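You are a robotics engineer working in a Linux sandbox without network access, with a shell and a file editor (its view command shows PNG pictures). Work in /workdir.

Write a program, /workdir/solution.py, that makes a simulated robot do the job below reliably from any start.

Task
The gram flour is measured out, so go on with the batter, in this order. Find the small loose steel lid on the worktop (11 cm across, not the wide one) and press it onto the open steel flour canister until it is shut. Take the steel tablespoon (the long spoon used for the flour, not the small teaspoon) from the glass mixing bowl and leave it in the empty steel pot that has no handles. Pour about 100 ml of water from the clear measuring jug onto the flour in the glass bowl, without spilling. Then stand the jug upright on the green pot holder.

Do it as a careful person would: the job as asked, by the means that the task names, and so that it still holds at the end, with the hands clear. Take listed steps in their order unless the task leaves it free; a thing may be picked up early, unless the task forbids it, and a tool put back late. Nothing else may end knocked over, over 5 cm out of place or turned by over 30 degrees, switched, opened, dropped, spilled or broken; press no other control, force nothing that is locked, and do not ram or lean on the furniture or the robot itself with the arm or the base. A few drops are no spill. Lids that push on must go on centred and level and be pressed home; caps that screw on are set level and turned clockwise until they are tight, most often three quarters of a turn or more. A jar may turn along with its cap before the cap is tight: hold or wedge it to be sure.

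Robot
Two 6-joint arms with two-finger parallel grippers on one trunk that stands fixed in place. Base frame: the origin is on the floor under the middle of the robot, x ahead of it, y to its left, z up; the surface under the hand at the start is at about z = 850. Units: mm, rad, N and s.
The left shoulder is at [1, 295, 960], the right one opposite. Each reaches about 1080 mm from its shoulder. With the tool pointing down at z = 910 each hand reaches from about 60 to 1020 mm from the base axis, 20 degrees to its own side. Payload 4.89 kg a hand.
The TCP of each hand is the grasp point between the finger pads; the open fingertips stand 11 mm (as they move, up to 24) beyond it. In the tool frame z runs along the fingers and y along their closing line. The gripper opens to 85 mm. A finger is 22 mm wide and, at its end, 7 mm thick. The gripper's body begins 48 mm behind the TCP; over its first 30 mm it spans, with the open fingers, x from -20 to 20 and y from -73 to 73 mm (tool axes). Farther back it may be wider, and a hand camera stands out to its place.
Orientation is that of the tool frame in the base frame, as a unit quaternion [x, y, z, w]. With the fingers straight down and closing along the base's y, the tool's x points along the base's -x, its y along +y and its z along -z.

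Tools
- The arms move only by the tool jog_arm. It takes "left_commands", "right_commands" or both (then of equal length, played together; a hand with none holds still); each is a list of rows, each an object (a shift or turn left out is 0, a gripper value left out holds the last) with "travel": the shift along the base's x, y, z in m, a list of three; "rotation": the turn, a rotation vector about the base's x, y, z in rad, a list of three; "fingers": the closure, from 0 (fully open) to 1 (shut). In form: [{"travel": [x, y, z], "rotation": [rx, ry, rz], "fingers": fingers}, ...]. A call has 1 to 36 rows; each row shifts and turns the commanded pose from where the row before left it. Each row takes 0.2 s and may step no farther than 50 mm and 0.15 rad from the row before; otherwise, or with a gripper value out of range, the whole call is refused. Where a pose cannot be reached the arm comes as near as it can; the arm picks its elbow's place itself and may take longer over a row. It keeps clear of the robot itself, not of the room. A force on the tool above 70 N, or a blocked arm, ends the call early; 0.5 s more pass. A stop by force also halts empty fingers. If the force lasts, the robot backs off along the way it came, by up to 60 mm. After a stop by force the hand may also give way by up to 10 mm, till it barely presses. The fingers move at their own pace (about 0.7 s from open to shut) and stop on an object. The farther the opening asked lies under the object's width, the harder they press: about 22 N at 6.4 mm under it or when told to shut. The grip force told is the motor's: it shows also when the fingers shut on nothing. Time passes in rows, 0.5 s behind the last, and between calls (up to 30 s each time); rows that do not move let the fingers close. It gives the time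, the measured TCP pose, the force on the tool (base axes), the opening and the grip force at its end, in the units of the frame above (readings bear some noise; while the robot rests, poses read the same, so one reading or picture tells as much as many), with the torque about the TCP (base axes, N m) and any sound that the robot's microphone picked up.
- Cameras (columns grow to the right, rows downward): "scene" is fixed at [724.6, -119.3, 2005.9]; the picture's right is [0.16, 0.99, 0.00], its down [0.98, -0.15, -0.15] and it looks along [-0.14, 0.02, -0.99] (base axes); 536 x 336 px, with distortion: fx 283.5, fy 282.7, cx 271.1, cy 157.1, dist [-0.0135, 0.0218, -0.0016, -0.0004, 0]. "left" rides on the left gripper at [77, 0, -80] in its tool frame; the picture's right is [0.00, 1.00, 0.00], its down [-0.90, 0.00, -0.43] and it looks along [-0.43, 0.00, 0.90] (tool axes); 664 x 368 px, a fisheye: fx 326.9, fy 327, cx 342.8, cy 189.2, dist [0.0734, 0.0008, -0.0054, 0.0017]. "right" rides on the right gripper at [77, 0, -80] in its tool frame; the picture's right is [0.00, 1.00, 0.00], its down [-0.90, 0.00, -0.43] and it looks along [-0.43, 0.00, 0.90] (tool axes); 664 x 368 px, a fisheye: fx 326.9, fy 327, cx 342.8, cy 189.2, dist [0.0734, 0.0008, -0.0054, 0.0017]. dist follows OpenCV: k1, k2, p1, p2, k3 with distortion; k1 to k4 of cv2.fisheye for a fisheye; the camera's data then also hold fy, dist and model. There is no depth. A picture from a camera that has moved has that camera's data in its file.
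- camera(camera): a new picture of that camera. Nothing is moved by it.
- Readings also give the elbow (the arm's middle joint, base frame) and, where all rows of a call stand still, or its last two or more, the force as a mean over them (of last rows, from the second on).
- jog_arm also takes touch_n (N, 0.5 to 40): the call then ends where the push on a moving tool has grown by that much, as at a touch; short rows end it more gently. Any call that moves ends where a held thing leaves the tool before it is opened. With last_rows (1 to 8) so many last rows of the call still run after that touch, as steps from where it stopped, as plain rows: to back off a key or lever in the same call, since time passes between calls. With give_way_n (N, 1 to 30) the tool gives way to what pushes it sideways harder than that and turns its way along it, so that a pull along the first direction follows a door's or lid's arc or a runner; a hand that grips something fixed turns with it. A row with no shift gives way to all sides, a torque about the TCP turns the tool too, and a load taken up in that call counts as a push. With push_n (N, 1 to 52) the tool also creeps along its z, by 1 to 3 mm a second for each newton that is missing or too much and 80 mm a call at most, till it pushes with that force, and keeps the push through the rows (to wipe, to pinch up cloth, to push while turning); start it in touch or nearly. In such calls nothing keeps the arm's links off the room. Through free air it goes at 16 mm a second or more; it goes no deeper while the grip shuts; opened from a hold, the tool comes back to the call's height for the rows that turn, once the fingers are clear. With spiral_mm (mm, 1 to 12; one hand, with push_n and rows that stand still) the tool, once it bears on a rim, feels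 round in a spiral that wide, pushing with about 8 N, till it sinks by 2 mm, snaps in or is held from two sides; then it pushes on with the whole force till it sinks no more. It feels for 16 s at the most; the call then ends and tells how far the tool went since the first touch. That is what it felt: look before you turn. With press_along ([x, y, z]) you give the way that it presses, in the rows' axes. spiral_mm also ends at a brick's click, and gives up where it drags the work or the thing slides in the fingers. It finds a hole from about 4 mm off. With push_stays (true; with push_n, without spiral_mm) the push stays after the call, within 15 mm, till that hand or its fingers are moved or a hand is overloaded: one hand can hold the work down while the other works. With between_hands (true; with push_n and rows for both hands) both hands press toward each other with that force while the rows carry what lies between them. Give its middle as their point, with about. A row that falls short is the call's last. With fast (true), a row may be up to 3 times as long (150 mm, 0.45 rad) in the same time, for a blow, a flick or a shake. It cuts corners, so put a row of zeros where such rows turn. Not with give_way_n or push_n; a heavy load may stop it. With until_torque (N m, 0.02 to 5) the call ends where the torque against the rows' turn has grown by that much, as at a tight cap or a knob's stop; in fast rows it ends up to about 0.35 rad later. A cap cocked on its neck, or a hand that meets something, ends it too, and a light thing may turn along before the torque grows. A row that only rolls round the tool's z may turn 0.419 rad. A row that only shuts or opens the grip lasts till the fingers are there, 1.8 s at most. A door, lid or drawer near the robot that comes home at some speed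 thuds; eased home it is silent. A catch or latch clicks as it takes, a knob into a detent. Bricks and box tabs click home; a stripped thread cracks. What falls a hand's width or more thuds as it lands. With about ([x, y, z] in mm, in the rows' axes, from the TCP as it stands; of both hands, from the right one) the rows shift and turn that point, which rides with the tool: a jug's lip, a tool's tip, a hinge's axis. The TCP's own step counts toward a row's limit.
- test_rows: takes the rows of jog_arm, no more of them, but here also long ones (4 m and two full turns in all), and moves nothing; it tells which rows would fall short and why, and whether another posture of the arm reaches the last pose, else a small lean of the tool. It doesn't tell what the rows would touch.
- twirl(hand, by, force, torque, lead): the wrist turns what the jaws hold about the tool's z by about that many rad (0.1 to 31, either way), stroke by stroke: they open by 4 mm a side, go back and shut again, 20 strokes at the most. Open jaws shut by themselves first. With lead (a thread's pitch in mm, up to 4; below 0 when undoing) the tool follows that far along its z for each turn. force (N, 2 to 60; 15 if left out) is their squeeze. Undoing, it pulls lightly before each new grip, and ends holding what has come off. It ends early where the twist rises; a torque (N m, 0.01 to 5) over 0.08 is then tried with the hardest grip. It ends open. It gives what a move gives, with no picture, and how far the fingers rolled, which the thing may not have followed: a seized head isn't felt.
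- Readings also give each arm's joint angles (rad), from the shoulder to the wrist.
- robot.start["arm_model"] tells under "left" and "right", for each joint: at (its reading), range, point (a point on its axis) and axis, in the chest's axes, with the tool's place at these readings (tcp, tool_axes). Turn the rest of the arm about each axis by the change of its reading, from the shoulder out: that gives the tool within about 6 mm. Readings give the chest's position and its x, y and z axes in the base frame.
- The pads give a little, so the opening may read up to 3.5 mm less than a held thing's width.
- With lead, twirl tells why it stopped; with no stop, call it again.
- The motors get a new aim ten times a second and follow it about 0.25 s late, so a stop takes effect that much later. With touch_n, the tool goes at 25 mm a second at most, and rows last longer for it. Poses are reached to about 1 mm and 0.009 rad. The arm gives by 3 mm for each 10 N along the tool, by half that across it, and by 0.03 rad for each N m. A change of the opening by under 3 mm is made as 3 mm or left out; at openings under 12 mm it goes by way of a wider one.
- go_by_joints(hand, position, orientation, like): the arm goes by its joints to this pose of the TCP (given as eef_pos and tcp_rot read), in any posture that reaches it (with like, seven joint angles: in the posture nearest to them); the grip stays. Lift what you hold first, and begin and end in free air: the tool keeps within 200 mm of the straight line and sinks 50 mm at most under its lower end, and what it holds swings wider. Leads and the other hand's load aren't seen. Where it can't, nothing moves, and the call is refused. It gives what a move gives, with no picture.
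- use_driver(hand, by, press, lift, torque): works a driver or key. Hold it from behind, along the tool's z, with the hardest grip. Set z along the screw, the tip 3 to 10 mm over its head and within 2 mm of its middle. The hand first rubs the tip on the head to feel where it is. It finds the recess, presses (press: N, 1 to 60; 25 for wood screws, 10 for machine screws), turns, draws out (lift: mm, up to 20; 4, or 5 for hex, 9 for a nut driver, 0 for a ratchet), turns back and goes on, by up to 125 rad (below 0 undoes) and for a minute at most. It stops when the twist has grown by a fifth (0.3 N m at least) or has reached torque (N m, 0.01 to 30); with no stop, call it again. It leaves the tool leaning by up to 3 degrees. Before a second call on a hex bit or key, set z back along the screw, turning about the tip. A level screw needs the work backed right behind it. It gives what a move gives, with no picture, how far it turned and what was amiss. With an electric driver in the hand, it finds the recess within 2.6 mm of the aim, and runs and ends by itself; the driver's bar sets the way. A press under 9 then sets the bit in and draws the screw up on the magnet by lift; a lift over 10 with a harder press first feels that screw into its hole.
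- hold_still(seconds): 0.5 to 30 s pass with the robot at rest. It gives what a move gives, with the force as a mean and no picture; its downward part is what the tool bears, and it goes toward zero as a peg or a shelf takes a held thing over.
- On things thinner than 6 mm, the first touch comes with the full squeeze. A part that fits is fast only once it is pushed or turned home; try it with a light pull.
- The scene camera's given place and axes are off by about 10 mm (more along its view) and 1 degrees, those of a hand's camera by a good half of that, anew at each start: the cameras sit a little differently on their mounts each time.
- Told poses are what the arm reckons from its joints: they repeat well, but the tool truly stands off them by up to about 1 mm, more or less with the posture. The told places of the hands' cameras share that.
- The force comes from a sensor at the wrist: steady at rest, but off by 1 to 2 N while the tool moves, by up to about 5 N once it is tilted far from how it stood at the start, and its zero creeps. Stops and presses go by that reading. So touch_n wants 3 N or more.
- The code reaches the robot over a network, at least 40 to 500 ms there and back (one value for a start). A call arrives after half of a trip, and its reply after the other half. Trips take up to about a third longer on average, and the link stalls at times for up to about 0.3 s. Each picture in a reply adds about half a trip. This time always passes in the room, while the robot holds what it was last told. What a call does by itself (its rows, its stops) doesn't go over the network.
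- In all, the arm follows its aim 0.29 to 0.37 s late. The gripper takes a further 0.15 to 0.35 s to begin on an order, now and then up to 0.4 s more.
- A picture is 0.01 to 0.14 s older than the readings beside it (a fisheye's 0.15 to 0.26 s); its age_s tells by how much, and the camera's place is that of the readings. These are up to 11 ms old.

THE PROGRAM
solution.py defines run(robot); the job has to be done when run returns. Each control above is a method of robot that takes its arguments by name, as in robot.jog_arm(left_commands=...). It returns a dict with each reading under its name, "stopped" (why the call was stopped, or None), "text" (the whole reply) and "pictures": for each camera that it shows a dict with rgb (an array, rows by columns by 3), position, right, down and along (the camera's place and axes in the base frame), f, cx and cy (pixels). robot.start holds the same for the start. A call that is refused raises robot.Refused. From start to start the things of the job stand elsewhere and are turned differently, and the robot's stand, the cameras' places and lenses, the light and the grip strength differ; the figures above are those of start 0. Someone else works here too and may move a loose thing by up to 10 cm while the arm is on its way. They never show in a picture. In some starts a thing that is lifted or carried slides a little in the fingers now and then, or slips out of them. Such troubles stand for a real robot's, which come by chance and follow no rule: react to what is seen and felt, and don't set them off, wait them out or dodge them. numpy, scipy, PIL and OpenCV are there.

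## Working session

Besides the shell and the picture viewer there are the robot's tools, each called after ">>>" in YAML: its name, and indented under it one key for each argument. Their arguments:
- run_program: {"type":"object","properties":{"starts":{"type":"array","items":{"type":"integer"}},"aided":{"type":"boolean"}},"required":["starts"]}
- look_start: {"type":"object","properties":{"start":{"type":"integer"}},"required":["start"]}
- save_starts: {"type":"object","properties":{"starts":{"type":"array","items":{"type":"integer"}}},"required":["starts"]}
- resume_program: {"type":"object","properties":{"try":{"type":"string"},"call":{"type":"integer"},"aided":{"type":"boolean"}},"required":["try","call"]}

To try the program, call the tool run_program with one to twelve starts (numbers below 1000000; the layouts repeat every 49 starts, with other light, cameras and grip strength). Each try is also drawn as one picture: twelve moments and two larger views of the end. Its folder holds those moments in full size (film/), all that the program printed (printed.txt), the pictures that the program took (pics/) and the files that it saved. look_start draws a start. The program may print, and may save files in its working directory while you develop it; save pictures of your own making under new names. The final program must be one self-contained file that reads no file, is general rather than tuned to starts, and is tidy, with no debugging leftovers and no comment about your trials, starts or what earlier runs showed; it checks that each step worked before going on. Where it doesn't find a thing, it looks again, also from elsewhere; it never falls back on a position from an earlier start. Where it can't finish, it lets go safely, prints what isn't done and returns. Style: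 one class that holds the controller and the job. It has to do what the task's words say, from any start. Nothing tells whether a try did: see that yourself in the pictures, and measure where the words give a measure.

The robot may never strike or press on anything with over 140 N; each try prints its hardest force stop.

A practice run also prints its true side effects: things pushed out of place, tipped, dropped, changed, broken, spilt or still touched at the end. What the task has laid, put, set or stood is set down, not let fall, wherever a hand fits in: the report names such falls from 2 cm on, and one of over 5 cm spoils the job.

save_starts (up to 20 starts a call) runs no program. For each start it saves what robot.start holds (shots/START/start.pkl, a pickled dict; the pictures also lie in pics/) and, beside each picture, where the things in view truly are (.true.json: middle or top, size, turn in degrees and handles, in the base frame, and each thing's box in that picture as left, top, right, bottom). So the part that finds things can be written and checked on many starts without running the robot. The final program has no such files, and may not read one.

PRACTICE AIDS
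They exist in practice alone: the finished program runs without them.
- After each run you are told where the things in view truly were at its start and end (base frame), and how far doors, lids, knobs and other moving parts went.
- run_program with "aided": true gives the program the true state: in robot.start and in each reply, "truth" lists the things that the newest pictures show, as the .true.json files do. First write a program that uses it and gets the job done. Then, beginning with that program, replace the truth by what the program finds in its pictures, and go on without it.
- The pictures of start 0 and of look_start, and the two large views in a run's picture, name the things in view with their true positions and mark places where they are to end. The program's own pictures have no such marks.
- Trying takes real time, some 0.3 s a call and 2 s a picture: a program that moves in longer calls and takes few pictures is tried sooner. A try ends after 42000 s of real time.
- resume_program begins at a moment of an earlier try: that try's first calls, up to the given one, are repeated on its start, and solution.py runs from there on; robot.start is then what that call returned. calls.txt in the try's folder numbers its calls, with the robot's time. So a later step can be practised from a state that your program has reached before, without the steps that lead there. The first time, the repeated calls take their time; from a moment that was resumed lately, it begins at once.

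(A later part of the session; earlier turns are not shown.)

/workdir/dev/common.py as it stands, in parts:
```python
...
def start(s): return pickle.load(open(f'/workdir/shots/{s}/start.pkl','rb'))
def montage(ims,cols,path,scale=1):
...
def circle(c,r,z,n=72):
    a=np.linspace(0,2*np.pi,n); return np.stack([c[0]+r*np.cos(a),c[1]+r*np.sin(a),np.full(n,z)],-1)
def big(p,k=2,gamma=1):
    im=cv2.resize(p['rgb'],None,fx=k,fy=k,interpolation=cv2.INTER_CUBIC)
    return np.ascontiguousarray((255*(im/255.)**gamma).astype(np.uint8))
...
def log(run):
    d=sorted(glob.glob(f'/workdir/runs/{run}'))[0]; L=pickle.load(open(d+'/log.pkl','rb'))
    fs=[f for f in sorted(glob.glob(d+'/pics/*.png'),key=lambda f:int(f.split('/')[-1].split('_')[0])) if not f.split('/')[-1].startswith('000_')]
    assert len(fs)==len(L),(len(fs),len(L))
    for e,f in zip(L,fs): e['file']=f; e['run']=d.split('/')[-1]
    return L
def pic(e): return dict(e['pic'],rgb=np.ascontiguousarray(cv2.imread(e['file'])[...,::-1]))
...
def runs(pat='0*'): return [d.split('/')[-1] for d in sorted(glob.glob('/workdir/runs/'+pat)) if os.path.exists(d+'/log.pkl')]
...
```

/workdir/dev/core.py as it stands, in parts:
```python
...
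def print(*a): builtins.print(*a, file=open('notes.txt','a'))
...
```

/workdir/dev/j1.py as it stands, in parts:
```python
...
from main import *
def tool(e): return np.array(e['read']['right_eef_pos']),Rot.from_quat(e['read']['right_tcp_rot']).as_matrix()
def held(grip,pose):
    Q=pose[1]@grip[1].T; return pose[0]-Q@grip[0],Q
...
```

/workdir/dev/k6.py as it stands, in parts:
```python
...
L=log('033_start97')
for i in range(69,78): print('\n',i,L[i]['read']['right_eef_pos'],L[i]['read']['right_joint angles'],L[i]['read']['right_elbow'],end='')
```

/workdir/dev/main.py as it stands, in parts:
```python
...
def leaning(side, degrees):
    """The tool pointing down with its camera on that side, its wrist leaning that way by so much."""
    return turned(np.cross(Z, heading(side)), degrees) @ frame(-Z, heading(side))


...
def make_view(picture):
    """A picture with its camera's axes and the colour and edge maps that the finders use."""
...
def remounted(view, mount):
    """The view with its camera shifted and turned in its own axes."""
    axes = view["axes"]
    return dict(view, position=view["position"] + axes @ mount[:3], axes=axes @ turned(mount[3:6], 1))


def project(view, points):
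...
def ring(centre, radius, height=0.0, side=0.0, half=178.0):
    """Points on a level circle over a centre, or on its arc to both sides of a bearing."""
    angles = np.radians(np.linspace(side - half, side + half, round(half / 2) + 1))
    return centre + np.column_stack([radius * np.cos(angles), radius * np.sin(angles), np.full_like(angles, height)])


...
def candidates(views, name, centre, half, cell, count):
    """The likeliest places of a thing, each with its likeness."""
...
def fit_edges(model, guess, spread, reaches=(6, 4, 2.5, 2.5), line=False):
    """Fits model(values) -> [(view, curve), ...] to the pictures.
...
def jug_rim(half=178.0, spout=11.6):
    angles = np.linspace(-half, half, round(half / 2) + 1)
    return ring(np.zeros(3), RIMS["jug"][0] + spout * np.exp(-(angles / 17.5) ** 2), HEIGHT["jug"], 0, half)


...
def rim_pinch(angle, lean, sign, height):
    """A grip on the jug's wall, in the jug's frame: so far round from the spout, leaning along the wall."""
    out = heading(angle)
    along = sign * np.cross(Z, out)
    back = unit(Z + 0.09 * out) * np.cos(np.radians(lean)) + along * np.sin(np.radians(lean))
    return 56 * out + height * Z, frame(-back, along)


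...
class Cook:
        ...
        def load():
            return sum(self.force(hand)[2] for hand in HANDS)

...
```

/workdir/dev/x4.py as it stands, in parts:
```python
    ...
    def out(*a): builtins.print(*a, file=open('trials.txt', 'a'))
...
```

>>> run_program:
  starts: [58,107,146,156]
  aided: true

```text
start 58: the program ran to its end; ended at 726 s after 349 calls; force stops 0; side effects: none; picture: runs/034_start58/film.png
truly, at the start (base frame, mm): gram flour canister middle [543.0, 161.0, 912.0], turned 148.0 degrees; steel tablespoon middle [968.0, -117.0, 905.0], turned -152.0 degrees; small steel pot middle [498.0, -53.0, 894.0], turned -37.0 degrees; measuring jug middle [855.0, -286.0, 922.0], turned 178.0 degrees; glass mixing bowl middle [1002.0, -81.0, 890.0], turned -90.0 degrees; pot holder middle [505.0, -359.0, 856.0], turned -177.0 degrees; gram flour canister lid middle [540.0, 310.0, 859.0], turned -90.0 degrees; spice box lid middle [745.0, 360.0, 857.0], turned -90.0 degrees; teaspoon middle [550.0, 500.0, 857.0], turned -90.0 degrees; chopped onion bowl middle [800.0, 150.0, 868.0], turned -90.0 degrees; ladle middle [700.0, -50.0, 894.0], turned -86.0 degrees; chopped green chilli bowl middle [795.0, 55.0, 868.0], turned -90.0 degrees; kitchen scale tare button middle [682.0, 550.0, 869.0], slid to -0.0 (shut 0.0, open 2.0)
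truly, at the end (base frame, mm): gram flour canister middle [559.0, 163.0, 912.0], turned 150.0 degrees; steel tablespoon middle [968.0, -117.0, 905.0], turned -152.0 degrees; small steel pot middle [498.0, -53.0, 894.0], turned -37.0 degrees; measuring jug middle [855.0, -286.0, 922.0], turned 178.0 degrees; glass mixing bowl middle [1002.0, -81.0, 890.0], turned -90.0 degrees; pot holder middle [505.0, -359.0, 856.0], turned -177.0 degrees
truly, parts that move: kitchen scale tare button slides from 0 (shut) to 2 (open) mm: -0 at the start, -0 to -0 on the way, -0 at the end; top brown cabinet drawer slides from 0 (shut) to 575 (open) mm: 0 at the start, 0 to 0 on the way, 0 at the end

start 107: the program ran to its end; ended at 545 s after 260 calls; force stops 0; side effects: none; picture: runs/034_start107/film.png
truly, at the start (base frame, mm): gram flour canister middle [543.0, 161.0, 912.0], turned 148.0 degrees; steel tablespoon middle [968.0, -117.0, 905.0], turned -152.0 degrees; small steel pot middle [498.0, -53.0, 894.0], turned -37.0 degrees; measuring jug middle [855.0, -286.0, 922.0], turned 178.0 degrees; glass mixing bowl middle [1002.0, -81.0, 890.0], turned -90.0 degrees; pot holder middle [505.0, -359.0, 856.0], turned -177.0 degrees; ladle middle [700.0, -50.0, 894.0], turned -86.0 degrees
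truly, at the end (base frame, mm): gram flour canister middle [538.0, 164.0, 912.0], turned 156.0 degrees; steel tablespoon middle [968.0, -117.0, 905.0], turned -152.0 degrees; small steel pot middle [498.0, -53.0, 894.0], turned -37.0 degrees; measuring jug middle [855.0, -286.0, 922.0], turned 178.0 degrees; glass mixing bowl middle [1002.0, -81.0, 890.0], turned -90.0 degrees; pot holder middle [505.0, -359.0, 856.0], turned -177.0 degrees
truly, parts that move: kitchen scale tare button slides from 0 (shut) to 2 (open) mm: -0 at the start, -0 to -0 on the way, -0 at the end

start 146: the program ran to its end; ended at 607 s after 306 calls; force stops 0; side effects: none; picture: runs/034_start146/film.png
truly, at the start (base frame, mm): gram flour canister middle [436.0, 104.0, 912.0], turned -144.0 degrees; steel tablespoon middle [868.0, -167.0, 905.0], turned -152.0 degrees; small steel pot middle [392.0, -103.0, 894.0], turned 124.0 degrees; measuring jug middle [744.0, -371.0, 922.0], turned -2.0 degrees; glass mixing bowl middle [902.0, -131.0, 890.0], turned -90.0 degrees; pot holder middle [408.0, -401.0, 856.0], turned -83.0 degrees; ladle middle [600.0, -100.0, 894.0], turned -86.0 degrees; gram flour canister lid middle [440.0, 260.0, 859.0], turned -90.0 degrees; steel kadai pan middle [745.0, -640.0, 1036.0], turned -65.0 degrees; chopped onion bowl middle [700.0, 100.0, 868.0], turned -90.0 degrees; big burner knob middle [556.0, -640.0, 906.0], turned to 0.0 degrees (shut 0.0, open 170.0); spice box lid middle [645.0, 310.0, 857.0], turned -90.0 degrees; skimmer middle [931.0, -520.0, 1237.0], turned -175.0 degrees
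truly, at the end (base frame, mm): gram flour canister middle [427.0, 90.0, 912.0], turned -130.0 degrees; steel tablespoon middle [868.0, -167.0, 905.0], turned -152.0 degrees; small steel pot middle [392.0, -103.0, 894.0], turned 124.0 degrees; measuring jug middle [744.0, -371.0, 922.0], turned -2.0 degrees; glass mixing bowl middle [902.0, -131.0, 890.0], turned -90.0 degrees; pot holder middle [408.0, -401.0, 856.0], turned -83.0 degrees
truly, parts that move: big burner knob turns from 0 (shut) to 170 (open) degrees: 0 at the start, 0 to 0 on the way, 0 at the end; kitchen scale tare button slides from 0 (shut) to 2 (open) mm: -0 at the start, -0 to -0 on the way, -0 at the end; top brown cabinet drawer slides from 0 (shut) to 575 (open) mm: 0 at the start, 0 to 0 on the way, 0 at the end

start 156: the program ran to its end; ended at 89 s after 53 calls; force stops 0; side effects: none; picture: runs/034_start156/film.png
truly, at the start (base frame, mm): gram flour canister middle [543.0, 161.0, 912.0], turned 148.0 degrees; steel tablespoon middle [968.0, -117.0, 905.0], turned -152.0 degrees; small steel pot middle [498.0, -53.0, 894.0], turned -37.0 degrees; measuring jug middle [855.0, -285.0, 922.0], turned 178.0 degrees; glass mixing bowl middle [1002.0, -81.0, 890.0], turned -90.0 degrees; pot holder middle [505.0, -359.0, 856.0], turned -177.0 degrees; ladle middle [700.0, -50.0, 894.0], turned -86.0 degrees
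truly, at the end (base frame, mm): gram flour canister middle [543.0, 161.0, 912.0], turned 148.0 degrees; steel tablespoon middle [968.0, -117.0, 905.0], turned -152.0 degrees; small steel pot middle [498.0, -53.0, 894.0], turned -37.0 degrees; measuring jug middle [855.0, -285.0, 922.0], turned 178.0 degrees; glass mixing bowl middle [1002.0, -81.0, 890.0], turned -90.0 degrees; pot holder middle [505.0, -359.0, 856.0], turned -177.0 degrees
Stopped: the left camera could not be calibrated. Not done: press the lid onto the canister; leave the tablespoon in the pot; pour 100 ml of water onto the flour; stand the jug on the pot holder.
```

```bash
cd /workdir/runs; for s in 58 107 146; do echo == $s; cat 034_start$s/trials.txt; grep -h "fit_mount\|^ *[0-9]* side" 034_start$s/notes.txt | cut -c1-120; done; cat 034_start156/notes.txt | cut -c1-150
```

```text
== 58
V0 FAIL err -0.0  0.5 -1.5 -1.1  0.5 c0/2/-0 y149 l8 r2,-1,72 |  6.8  7.2 c2/9/-1 y149 l3 r-2,-0,69 | #26 | TW  4.5  6.7 c2/10/1 y153 l4 r-0,-1,68 | TW  2.4  4.3 c1/11/-1 y146 l4 r0,0,68 | TW  3.2  1.8 c1/12/0 y149 l5 r1,-1,68
AIM NONE T[554, 165, 912] y150 t0 T[553, 165, 1087] y-88 t3
V1 OK   err  0.0  0.5 -1.5 -0.6  0.2 c0/4/0 y150 l9 r1,-0,72 | -2.8  1.9 c0/12/1 y152 l2 r-1,0,63
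AIM NONE T[554, 165, 912] y155 t0 T[553, 164, 1085] y-93 t3
V2 OK   err  0.7  0.8 -1.5  0.6 -0.7 c0/3/-0 y155 l11 r2,0,73 | -1.7  1.0 c0/13/1 y151 l1 r-1,0,65
V0 OK   err  0.0  0.1 -1.1  0.5 -1.8 c0/2/-0 y150 l8 r0,0,73 | -1.9  1.0 c0/11/-1 y150 l0 r-1,0,65
V1 OK   err  0.1  0.3 -1.3 -1.7  1.9 c0/3/-0 y150 l7 r0,0,73 | -2.5  2.8 c0/12/-0 y150 l5 r-1,0,64
AIM NONE T[556, 164, 912] y150 t0 T[556, 165, 1085] y-97 t5
V2 OK   err  0.2 -0.4 -1.7 -0.6 -0.2 c0/3/-1 y150 l10 r1,1,73 | -2.9  2.0 c0/15/1 y150 l2 r-1,0,65
AIM NONE T[557, 163, 912] y150 t0 T[556, 164, 1086] y-98 t3
V0 OK   err -0.8 -0.4 -1.5 -0.4 -0.6 c0/3/1 y150 l9 r1,-0,73 | -1.5  1.3 c0/11/1 y150 l1 r-1,0,64
V1 OK   err  0.8  0.3 -1.7 -0.8  0.7 c0/3/-1 y150 l9 r1,-0,73 | -3.7  3.8 c0/12/-0 y150 l3 r-1,0,66
AIM NONE T[559, 163, 912] y150 t0 T[558, 163, 1085] y-97 t4
   26   fit_mount #6  = [-3.7 -1.6 -6.9 -0.2  0.3  0.1]   
   53   fit_mount #12  = [-2.2 -0.1 11.8 -0.1 -0.7 -0.1]   
  104 side -165
  221 side -162
  334 side -162
  514 side -162
  626 side -162
== 107
V0 OK   err  1.0 -0.6 -0.4 -0.1 -0.8 c0/1/0 y148 l8 r2,0,74 | -1.9  2.4 c0/10/1 y148 l1 r0,0,66
V1 OK   err  1.4  0.1 -0.9 -0.3  0.1 c0/3/-1 y151 l8 r2,-1,73 | -2.9  3.4 c0/12/-1 y151 l4 r0,0,66
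AIM NONE T[541, 161, 912] y153 t0 T[541, 162, 1085] y-89 t5
V2 OK   err  1.5  0.1 -0.2 -0.7  0.3 c0/2/-0 y154 l9 r2,-1,74 | -4.4  3.8 c0/13/-1 y157 l3 r-1,0,67
V0 OK   err  2.8 -1.2 -0.5 -0.2  0.0 c0/0/0 y157 l10 r2,-1,73 | -1.5  2.2 c0/7/-0 y157 l0 r-1,0,65
V1 OK   err  0.8  1.1 -0.6  0.5  0.1 c0/3/-0 y157 l9 r1,-0,74 | -3.5  3.3 c0/12/-1 y157 l3 r-2,1,67
V2 OK   err  1.2 -0.3 -0.1 -0.3 -0.8 c0/2/1 y157 l10 r1,-0,75 | -3.5  3.7 c0/13/1 y157 l3 r-1,-1,67
V0 OK   err  0.9 -0.8 -1.2 -0.2  0.1 c0/1/0 y157 l9 r1,1,73 | -1.8  2.1 c0/9/1 y157 l0 r-1,0,64
V1 OK   err  0.5  0.4 -1.1 -0.3  0.6 c0/3/-0 y158 l8 r0,0,74 | -4.4  4.2 c0/11/-0 y157 l4 r-2,-0,67
AIM NONE T[538, 163, 912] y157 t0 T[538, 163, 1084] y-90 t5
V2 OK   err  1.1 -0.0 -0.6 -1.0  0.7 c0/2/-0 y157 l10 r1,-0,76 | -4.3  3.9 c0/12/0 y156 l3 r-2,-0,67
   24   fit_mount #6  = [-1.3  5.5 -0.7 -0.6  0.4  0. ]   
   50   fit_mount #12  = [ 5.4 -6.6 -5.2  0.1 -0.  -0.1]   
   96 side -165
  226 side -165
  484 side -165
== 146
V0 OK   err -1.0 -1.9 -0.3 -0.6  1.2 c0/3/-2 y-142 l8 r1,0,74 | -2.7  3.2 c0/12/-1 y-141 l0 r0,0,65
V1 OK   err  0.2 -1.9 -0.6 -0.7  0.0 c0/3/-1 y-135 l8 r1,-1,73 | -3.0  3.0 c0/11/-1 y-135 l3 r-1,-0,65
V2 OK   err  1.6 -4.6 -0.3  1.3  1.7 c0/3/-2 y-133 l10 r4,-3,76 | -2.3  2.5 c0/12/-5 y-134 l3 r-1,-0,67
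V0 OK   err  1.5 -2.8 -0.4  0.0 -0.6 c0/2/-1 y-134 l7 r2,-2,72 | -1.4  2.0 c0/9/-3 y-135 l1 r-1,1,63
V1 OK   err  1.2  0.4 -0.0  0.3  0.4 c0/1/-0 y-135 l8 r1,0,73 | -1.4  2.6 c0/10/1 y-135 l3 r-1,-0,66
AIM NONE T[433, 97, 912] y-135 t0 T[434, 97, 1086] y-90 t3
V2 OK   err -1.5 -1.4 -0.3  0.5  0.3 c0/5/-2 y-134 l9 r1,-1,74 | -3.0  4.2 c0/16/-3 y-134 l3 r-1,-0,67
AIM NONE T[431, 95, 912] y-134 t0 T[431, 95, 1085] y-89 t3
V0 OK   err -1.1 -1.3 -1.1 -0.8  1.3 c0/3/-2 y-131 l7 r0,-1,74 | -1.9  3.2 c0/11/-2 y-131 l1 r-1,-0,64
V1 OK   err -0.3 -1.6 -0.5 -0.4  0.8 c0/3/-2 y-130 l8 r0,0,73 | -2.8  3.0 c0/12/-2 y-131 l3 r-1,-0,65
AIM NONE T[428, 91, 912] y-131 t0 T[429, 91, 1084] y-86 t3
V2 OK   err  0.4 -2.2 -0.2 -1.6  1.1 c0/3/-1 y-130 l10 r1,-1,75 | -4.6  5.2 c0/15/-1 y-130 l3 r-1,1,66
   23   fit_mount #6  = [ 4.7 -6.   9.9  0.2 -0.1 -0.1]   
   48   fit_mount #12  = [-3.7 -3.5  6.4 -0.   0.2  0. ]   
   94 side -12
  311 side -18
  415 side -18
  546 side -21
    4 > survey #0 (230) = None   
    8   spot #1 (canister) = [541.4 155.4 850. ] T[543, 161, 912] y148 t0  
   10   spot #2 (canister) = [541.4 155.6 850. ] T[543, 161, 912] y148 t0  
   23   fit_mount #6  = [ 0.1  3.7 -0.9 -0.2  0.4  0.1]   
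   32   spot #7 (canister) = [536.1 156.6 850. ] T[543, 161, 912] y148 t0  
   34   spot #8 (canister) = [535.6 156.8 850. ] T[543, 161, 912] y148 t0  
   47   fit_mount #12  = None   
   51   spot #13 (canister) = [536.1 156.6 850. ] T[543, 161, 912] y148 t0  
   53   spot #14 (canister) = [535.7 156.9 850. ] T[543, 161, 912] y148 t0  
   66   fit_mount #18  = None   
   70   spot #19 (canister) = [535.9 156.4 850. ] T[543, 161, 912] y148 t0  
   72   spot #20 (canister) = [535.8 156.7 850. ] T[543, 161, 912] y148 t0  
   85   fit_mount #24  = None   
```

```bash
cd /workdir/dev; cat > k8.py <<'E'
from common import *
import main as M
L=log('034_start58')
montage([big(pic(L[i]),2,0.6)[250:736,300:1050] for i in (25,26)],2,'/tmp/a.png')
L=log('034_start156')
ims=[]
for i in (9,10,11,12):
    p=pic(L[i]); ims.append(big(p,1,0.7))
montage(ims,2,'/tmp/b.png')
V=[M.make_view(pic(L[i])) for i in (9,10,11,12)]
g=np.array([535.6,156.8,850])
for v in V:
    s,st=M.candidates([v],'canister',g,40,1.25,1)[0]
    print(s,st,M.fit_edges(lambda x:[(v,M.ring(x,50.9,125))],st,(5,5,8),(8,5,3,2.5),True))
E
python3 k8.py
```

```text
0.7851466 [534.35 156.8  850.  ] (array([539.89, 153.66, 831.67]), np.float32(0.9335685))
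0.6461639 [531.85 174.3  850.  ] (array([535.66, 169.93, 844.47]), np.float32(0.3724992))
0.5472454 [533.1  153.05 850.  ] (array([537.66, 153.61, 842.84]), np.float32(0.3783472))
0.5381613 [550.6  150.55 850.  ] (array([549.79, 160.82, 839.05]), np.float32(0.54230446))
```

View /tmp/a.png

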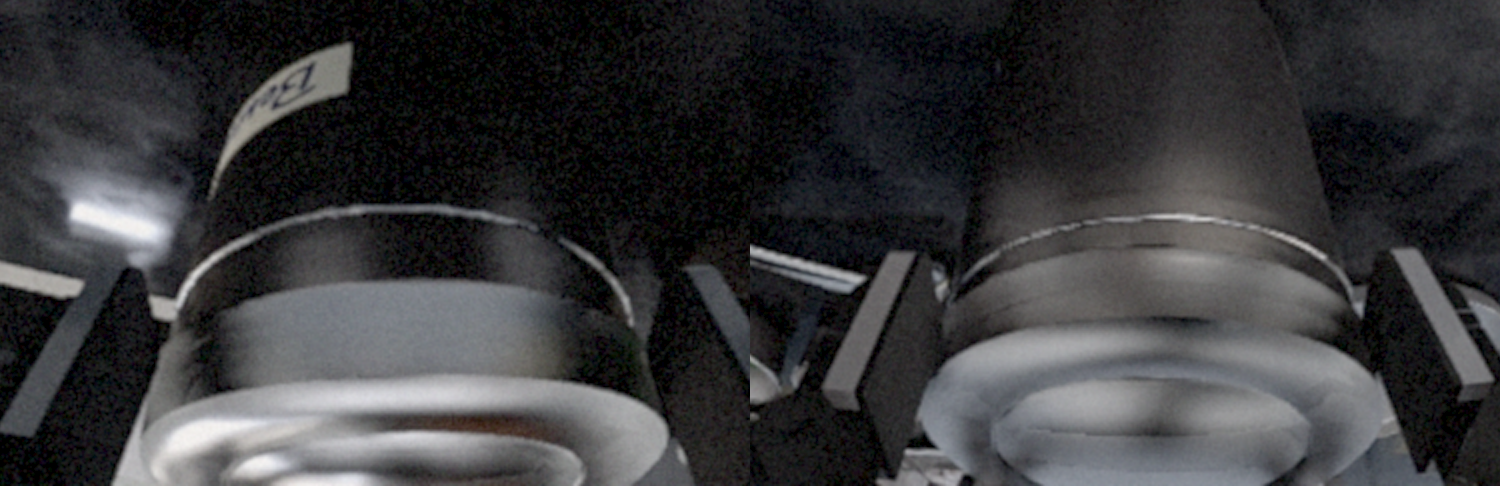

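View /tmp/b.png

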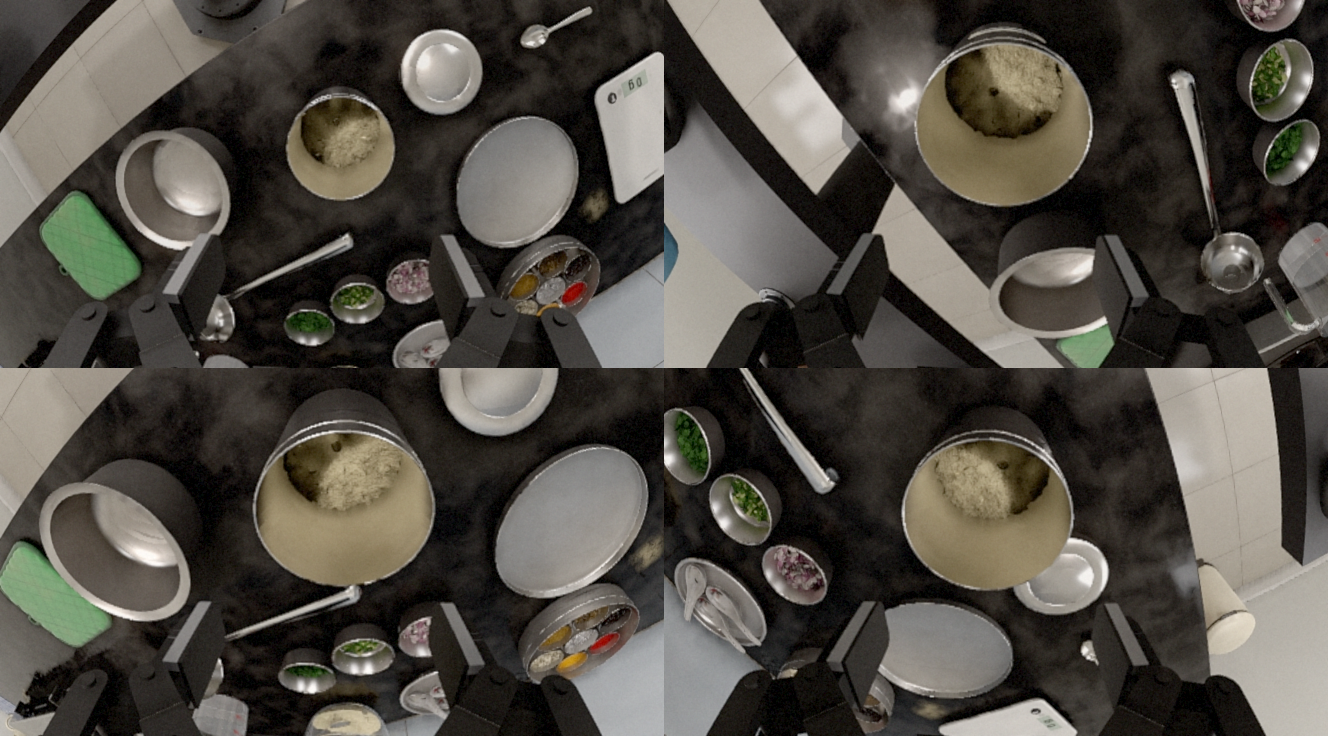

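```bash
cd /workdir/dev; cat > k9.py <<'E'
import glob,re
rows=[]
for d in sorted(glob.glob('/workdir/runs/03[03]_start*')):
    N=open(d+'/notes.txt').read().split('\n')
    try: H=open(d+'/held.txt').read().split('\n')
    except: continue
    ev=[(float(l[:5]),l) for l in N if 'water_in_jug' in l or '> pour ' in l]
    for k,(t,l) in enumerate(ev):
        if '> pour ' in l and 'True' in l:
            tilt=float(re.search(r'\] ([\d.]+)\)',l).group(1)); w=[x for x in ev[k+1:] if 'None' not in x[1]][0][1]; ml=float(w.split('=')[1])
            h=[x for x in H if x and ev[k-1][0]<float(x[:5])<=t]
            W=[float(re.search(r' w ([\d.]+)',x).group(1)) for x in h]
            i=[j for j,x in enumerate(h) if 'pour_water/pour/carry_along' in x][0]
            slack=max(W[0]-W[i-1],0); cmd=tilt-(slack if '033' in d else 0)
            g=[x for x in h]
            rows.append((d[-12:],cmd,ml,(cmd-57.7)*21.8-(412-ml),W))
for r in rows: print('%s cmd %.1f left %.0f  extra %+.0f'%(r[0],r[1],r[2],-r[3]),r[4])
E
python3 k9.py; grep -n "slack()" main_029.py main_032.py | head
```

```text
/030_start11 cmd 60.5 left 354  extra -3 [7.9, 7.9, 7.9, 7.9, 7.9, 7.9, 7.9, 7.9, 7.9, 7.9, 7.9, 7.9, 7.9]
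/030_start20 cmd 60.0 left 364  extra -3 [8.0, 8.0, 8.0, 8.0, 8.0, 8.0, 8.0, 8.0, 8.0, 8.0, 8.0, 8.0, 8.0]
/030_start22 cmd 63.5 left 291  extra -4 [8.1, 8.1, 8.1, 8.1, 8.1, 8.1, 8.1, 8.1, 8.1, 8.1, 6.9, 6.0, 6.0]
/030_start30 cmd 65.0 left 230  extra +22 [8.0, 6.7, 6.7, 6.7, 6.7, 6.7, 6.7, 6.7, 6.7, 6.1, 6.1, 6.1]
/030_start32 cmd 60.2 left 363  extra -5 [8.0, 8.0, 8.0, 8.0, 8.0, 8.0, 8.0, 8.0, 8.0, 7.2, 7.2, 7.2, 7.2]
/030_start36 cmd 61.0 left 333  extra +7 [8.1, 8.1, 7.3, 7.3, 7.3, 7.3, 7.3, 7.3, 7.3, 5.3, 5.3, 5.3]
/030_start37 cmd 64.8 left 253  extra +3 [8.0, 8.0, 8.0, 8.0, 7.0, 7.0, 7.0, 7.0, 7.0, 7.0, 7.0, 7.0, 7.0]
/030_start44 cmd 60.1 left 355  extra +4 [8.0, 8.0, 8.0, 8.0, 8.0, 8.0, 8.0, 8.0, 8.0, 8.0, 8.0, 8.0, 8.0]
/030_start45 cmd 60.7 left 346  extra +1 [7.9, 7.9, 7.9, 7.9, 7.9, 7.9, 7.9, 7.9, 7.9, 7.9, 7.9, 7.9, 7.9]
/030_start46 cmd 63.0 left 295  extra +3 [8.0, 8.0, 8.0, 8.0, 8.0, 8.0, 8.0, 8.0, 8.0, 8.0, 8.0, 8.0, 8.0]
/030_start48 cmd 62.1 left 309  extra +6 [7.9, 7.9, 7.9, 7.9, 7.9, 7.9, 7.9, 7.9, 7.9, 7.9, 7.9, 7.9, 7.9]
s/030_start9 cmd 65.4 left 242  extra +2 [8.1, 8.1, 8.1, 8.1, 8.1, 8.1, 8.1, 8.1, 8.1, 8.1, 8.1, 8.1, 8.1]
/033_start53 cmd 59.7 left 332  extra +37 [8.0, 8.0, 6.8, 6.8, 6.8, 6.8, 6.8, 6.8, 6.8, 6.8, 6.8, 6.8, 6.8]
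/033_start58 cmd 59.8 left 375  extra -8 [8.0, 8.0, 8.0, 8.0, 8.0, 8.0, 8.0, 8.0, 8.0, 8.0, 8.0, 8.0, 8.0]
/033_start65 cmd 62.8 left 259  extra +41 [7.9, 7.9, 7.3, 7.3, 7.3, 7.3, 7.3, 7.3, 7.3, 5.0, 5.0, 5.0]
/033_start67 cmd 64.2 left 269  extra +1 [7.9, 7.9, 7.9, 7.9, 7.9, 7.9, 7.9, 7.9, 7.9, 7.9, 7.9, 7.9, 7.9]
/033_start70 cmd 60.2 left 362  extra -4 [8.0, 8.0, 8.0, 8.0, 8.0, 8.0, 8.0, 8.0, 8.0, 8.0, 8.0, 8.0, 8.0]
/033_start76 cmd 60.2 left 360  extra -2 [8.0, 8.0, 8.0, 8.0, 8.0, 8.0, 8.0, 8.0, 8.0, 8.0, 8.0, 8.0, 8.0]
/033_start83 cmd 64.9 left 254  extra +1 [8.0, 8.0, 8.0, 8.0, 8.0, 8.0, 8.0, 8.0, 8.0, 8.0, 8.0, 8.0, 8.0]
/033_start85 cmd 59.0 left 369  extra +14 [8.1, 8.1, 7.5, 7.5, 7.5, 7.5, 7.5, 7.5, 7.5, 7.5, 7.5, 7.5, 7.5]
/033_start89 cmd 63.1 left 283  extra +11 [8.0, 8.0, 8.0, 8.0, 8.0, 7.2, 7.2, 7.2, 7.2, 7.2, 7.2, 7.2, 7.2]
/033_start97 cmd 62.4 left 305  extra +5 [7.9, 7.9, 7.9, 7.9, 7.9, 7.9, 7.9, 7.9, 7.9, 6.5, 6.5, 6.5, 6.5]
main_032.py:1096:        return self.carry(pose, step, rest) and self.slack() < SLACK
main_032.py:1159:            tilt -= self.slack()  # a jug that has slid hangs steeper
main_032.py:1165:                self.carry(raised(pose, 0 if self.slack() < SLACK else 35), 16)
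main_032.py:1166:        if self.holds() and self.slack() < SLACK:
```

```bash
cd /workdir/dev; cat > k10.py <<'E'
from common import *
import main as M
ims=[]
grip=M.rim_pinch(-153,28,1,117)
from scipy.spatial.transform import Rotation as Ro
for r in ('033_start67','033_start70','033_start53','033_start65','033_start85','030_start30'):
    L=log(r); e=[e for e in L if e['tag']=='pour_water/pour'][0]
    p=pic(e); v=M.remounted(M.make_view(p),e['mount']); im=big(p,1,0.7)
    t=np.array(e['read']['right_eef_pos']); R=Ro.from_quat(e['read']['right_tcp_rot']).as_matrix(); Q=R@grip[1].T
    for c in (M.jug_rim(),M.ring(np.zeros(3),48,3.1)):
        for u in M.project(v,t+(c-grip[0])@Q.T)[::2]: cv2.circle(im,(int(u[0]),int(u[1])),1,(0,255,0),-1)
    cv2.putText(im,r,(5,20),0,.6,(255,255,0),2); ims.append(im)
montage(ims,2,'/tmp/a.png')
E
python3 k10.py
```

```text
(no output)
```

View /tmp/a.png

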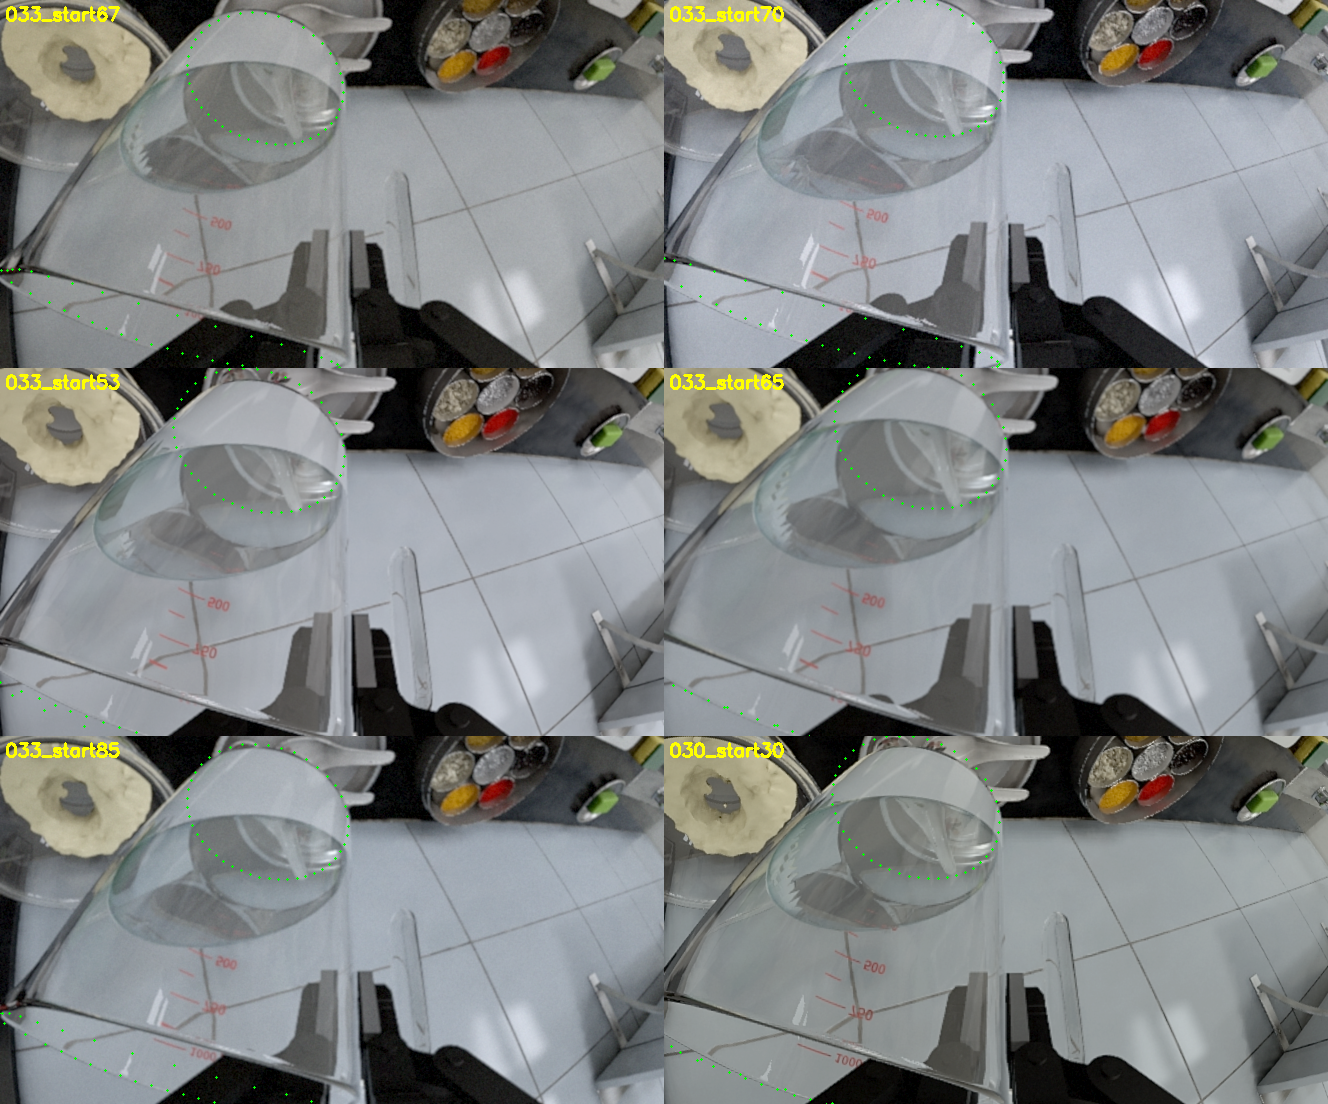

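```bash
cd /workdir/dev; cat > k11.py <<'E'
from common import *
import main as M, pickle, kin
C={}
for r in runs('02[2-9]*')+runs('03*'):
    L=pickle.load(open('/workdir/runs/'+r+'/log.pkl','rb'))
    for e in L:
        if e['cam']=='scene': C[r.split('start')[1]]=e['pic']['position']; break
C=np.array(list(C.values()))
print([(j['range']) for j in start(0)['arm_model']['right']['joints']] if 'joints' in start(0)['arm_model']['right'] else start(0)['arm_model']['right'])
G=np.array([(x,y,900.) for x in range(330,1011,40) for y in range(-440,381,40) if y<0 or x<620])
def balls(x,a,z):
    B=[]
    for h,s in (('left',1),('right',-1)):
        p=np.array([x,s*a,z],float); R=M.leaning(180,0); k=kin.ik(h,p,R); sh=np.array([60,s*420,960.])
        w2=k['w2']; w1=k['w1']; m=w2-99.8*k['l']
        for A,Bb,r in ((sh,k['elbow'],65),(k['elbow'],w1,55),(w1,m,58),(m,w2,55),(w2,p+60*M.Z,55),(p+40*M.Z+50*M.Y,p+40*M.Z-50*M.Y,25),(p+R@M.CAMERA,p+R@M.CAMERA,30)):
            B+=[np.r_[A+u*(Bb-A),r] for u in np.linspace(0,1,9)]
    return np.array(B),k
for x,a,z in ((410,230,1320),(410,420,1320),(410,480,1320),(410,560,1320),(330,560,1320),(330,640,1320),(250,700,1320),(330,560,1250),(330,120,1320),(350,420,1250)):
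    B,k=balls(x,a,z); out=[]
    for c in C:
        d=G-c; d/=np.linalg.norm(d,axis=1)[:,None]; w=B[:,:3]-c; t=d@w.T; dist=np.sqrt(np.maximum((w*w).sum(1)-t*t,0))
        out.append((dist<B[:,3]).any(1).mean())
    print(x,a,z,'mean %.3f max %.3f n>3%% %d'%(np.mean(out),np.max(out),(np.array(out)>.03).sum()),k['q'].round(2),k['elbow'].round())
E
python3 k11.py
```

```text
{'at': [-0.12654, 0.02461, 0.0, 1.49889, 1.52472, 1.5701, -0.12619], 'range': [[-2.96706, 2.96706], [-1.65806, 1.95477], [0.0, 0.0], [0.03491, 2.86234], [-1.15192, 4.76475], [-2.96706, 2.96706], [-3.05433, 3.05433]], 'point': [[60.0, -420.0, 0.0], [77.4, -283.1, 0.0], [77.4, -283.1, 0.0], [71.3, -414.4, 424.9], [459.7, -463.8, 443.4], [475.7, -337.8, 443.4], [575.1, -350.4, 343.5]], 'axis': [[0.0, 0.0, 1.0], [0.1263, 0.992, 0.0], [0.0, 0.0, 0.0], [0.1263, 0.992, 0.0], [-0.1263, -0.992, 0.0], [-0.992, 0.1263, -0.0012], [0.0013, 0.0005, -1.0]], 'slides': [False, False, False, False, False, False, False], 'tcp': [575.3, -350.4, 201.5], 'tool_axes': [[-1.0, 0.0005, -0.0013], [0.0005, 1.0, 0.0005], [0.0013, 0.0005, -1.0]]}
410 230 1320 mean 0.025 max 0.209 n>3% 14 [ 0.16 -0.17  1.25  1.09  1.57  0.16] [ -11. -431. 1379.]
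410 420 1320 mean 0.000 max 0.000 n>3% 0 [-0.39 -0.28  1.34  1.06  1.57 -0.39] [ -49. -375. 1368.]
410 480 1320 mean 0.000 max 0.000 n>3% 0 [-0.56 -0.27  1.33  1.06  1.57 -0.56] [ -36. -361. 1370.]
410 560 1320 mean 0.000 max 0.000 n>3% 0 [-0.74 -0.22  1.29  1.07  1.57 -0.74] [  -8. -358. 1375.]
330 560 1320 mean 0.000 max 0.000 n>3% 0 [-0.93 -0.38  1.4   1.01  1.57 -0.93] [ -35. -292. 1354.]
330 640 1320 mean 0.000 max 0.000 n>3% 0 [-1.08 -0.28  1.34  1.05  1.57 -1.08] [   4. -315. 1368.]
250 700 1320 mean 0.000 max 0.000 n>3% 0 [-1.38 -0.31  1.35  1.05  1.57 -1.38] [  36. -294. 1365.]
330 560 1250 mean 0.000 max 0.000 n>3% 0 [-0.93 -0.46  1.64  1.18  1.57 -0.93] [ -52. -268. 1341.]
330 120 1320 mean 0.033 max 0.432 n>3% 5 [ 0.5  -0.16  1.24  1.09  1.57  0.5 ] [   2. -452. 1380.]
350 420 1250 mean 0.000 max 0.011 n>3% 0 [-0.48 -0.49  1.65  1.16  1.57 -0.48] [-119. -327. 1334.]
```

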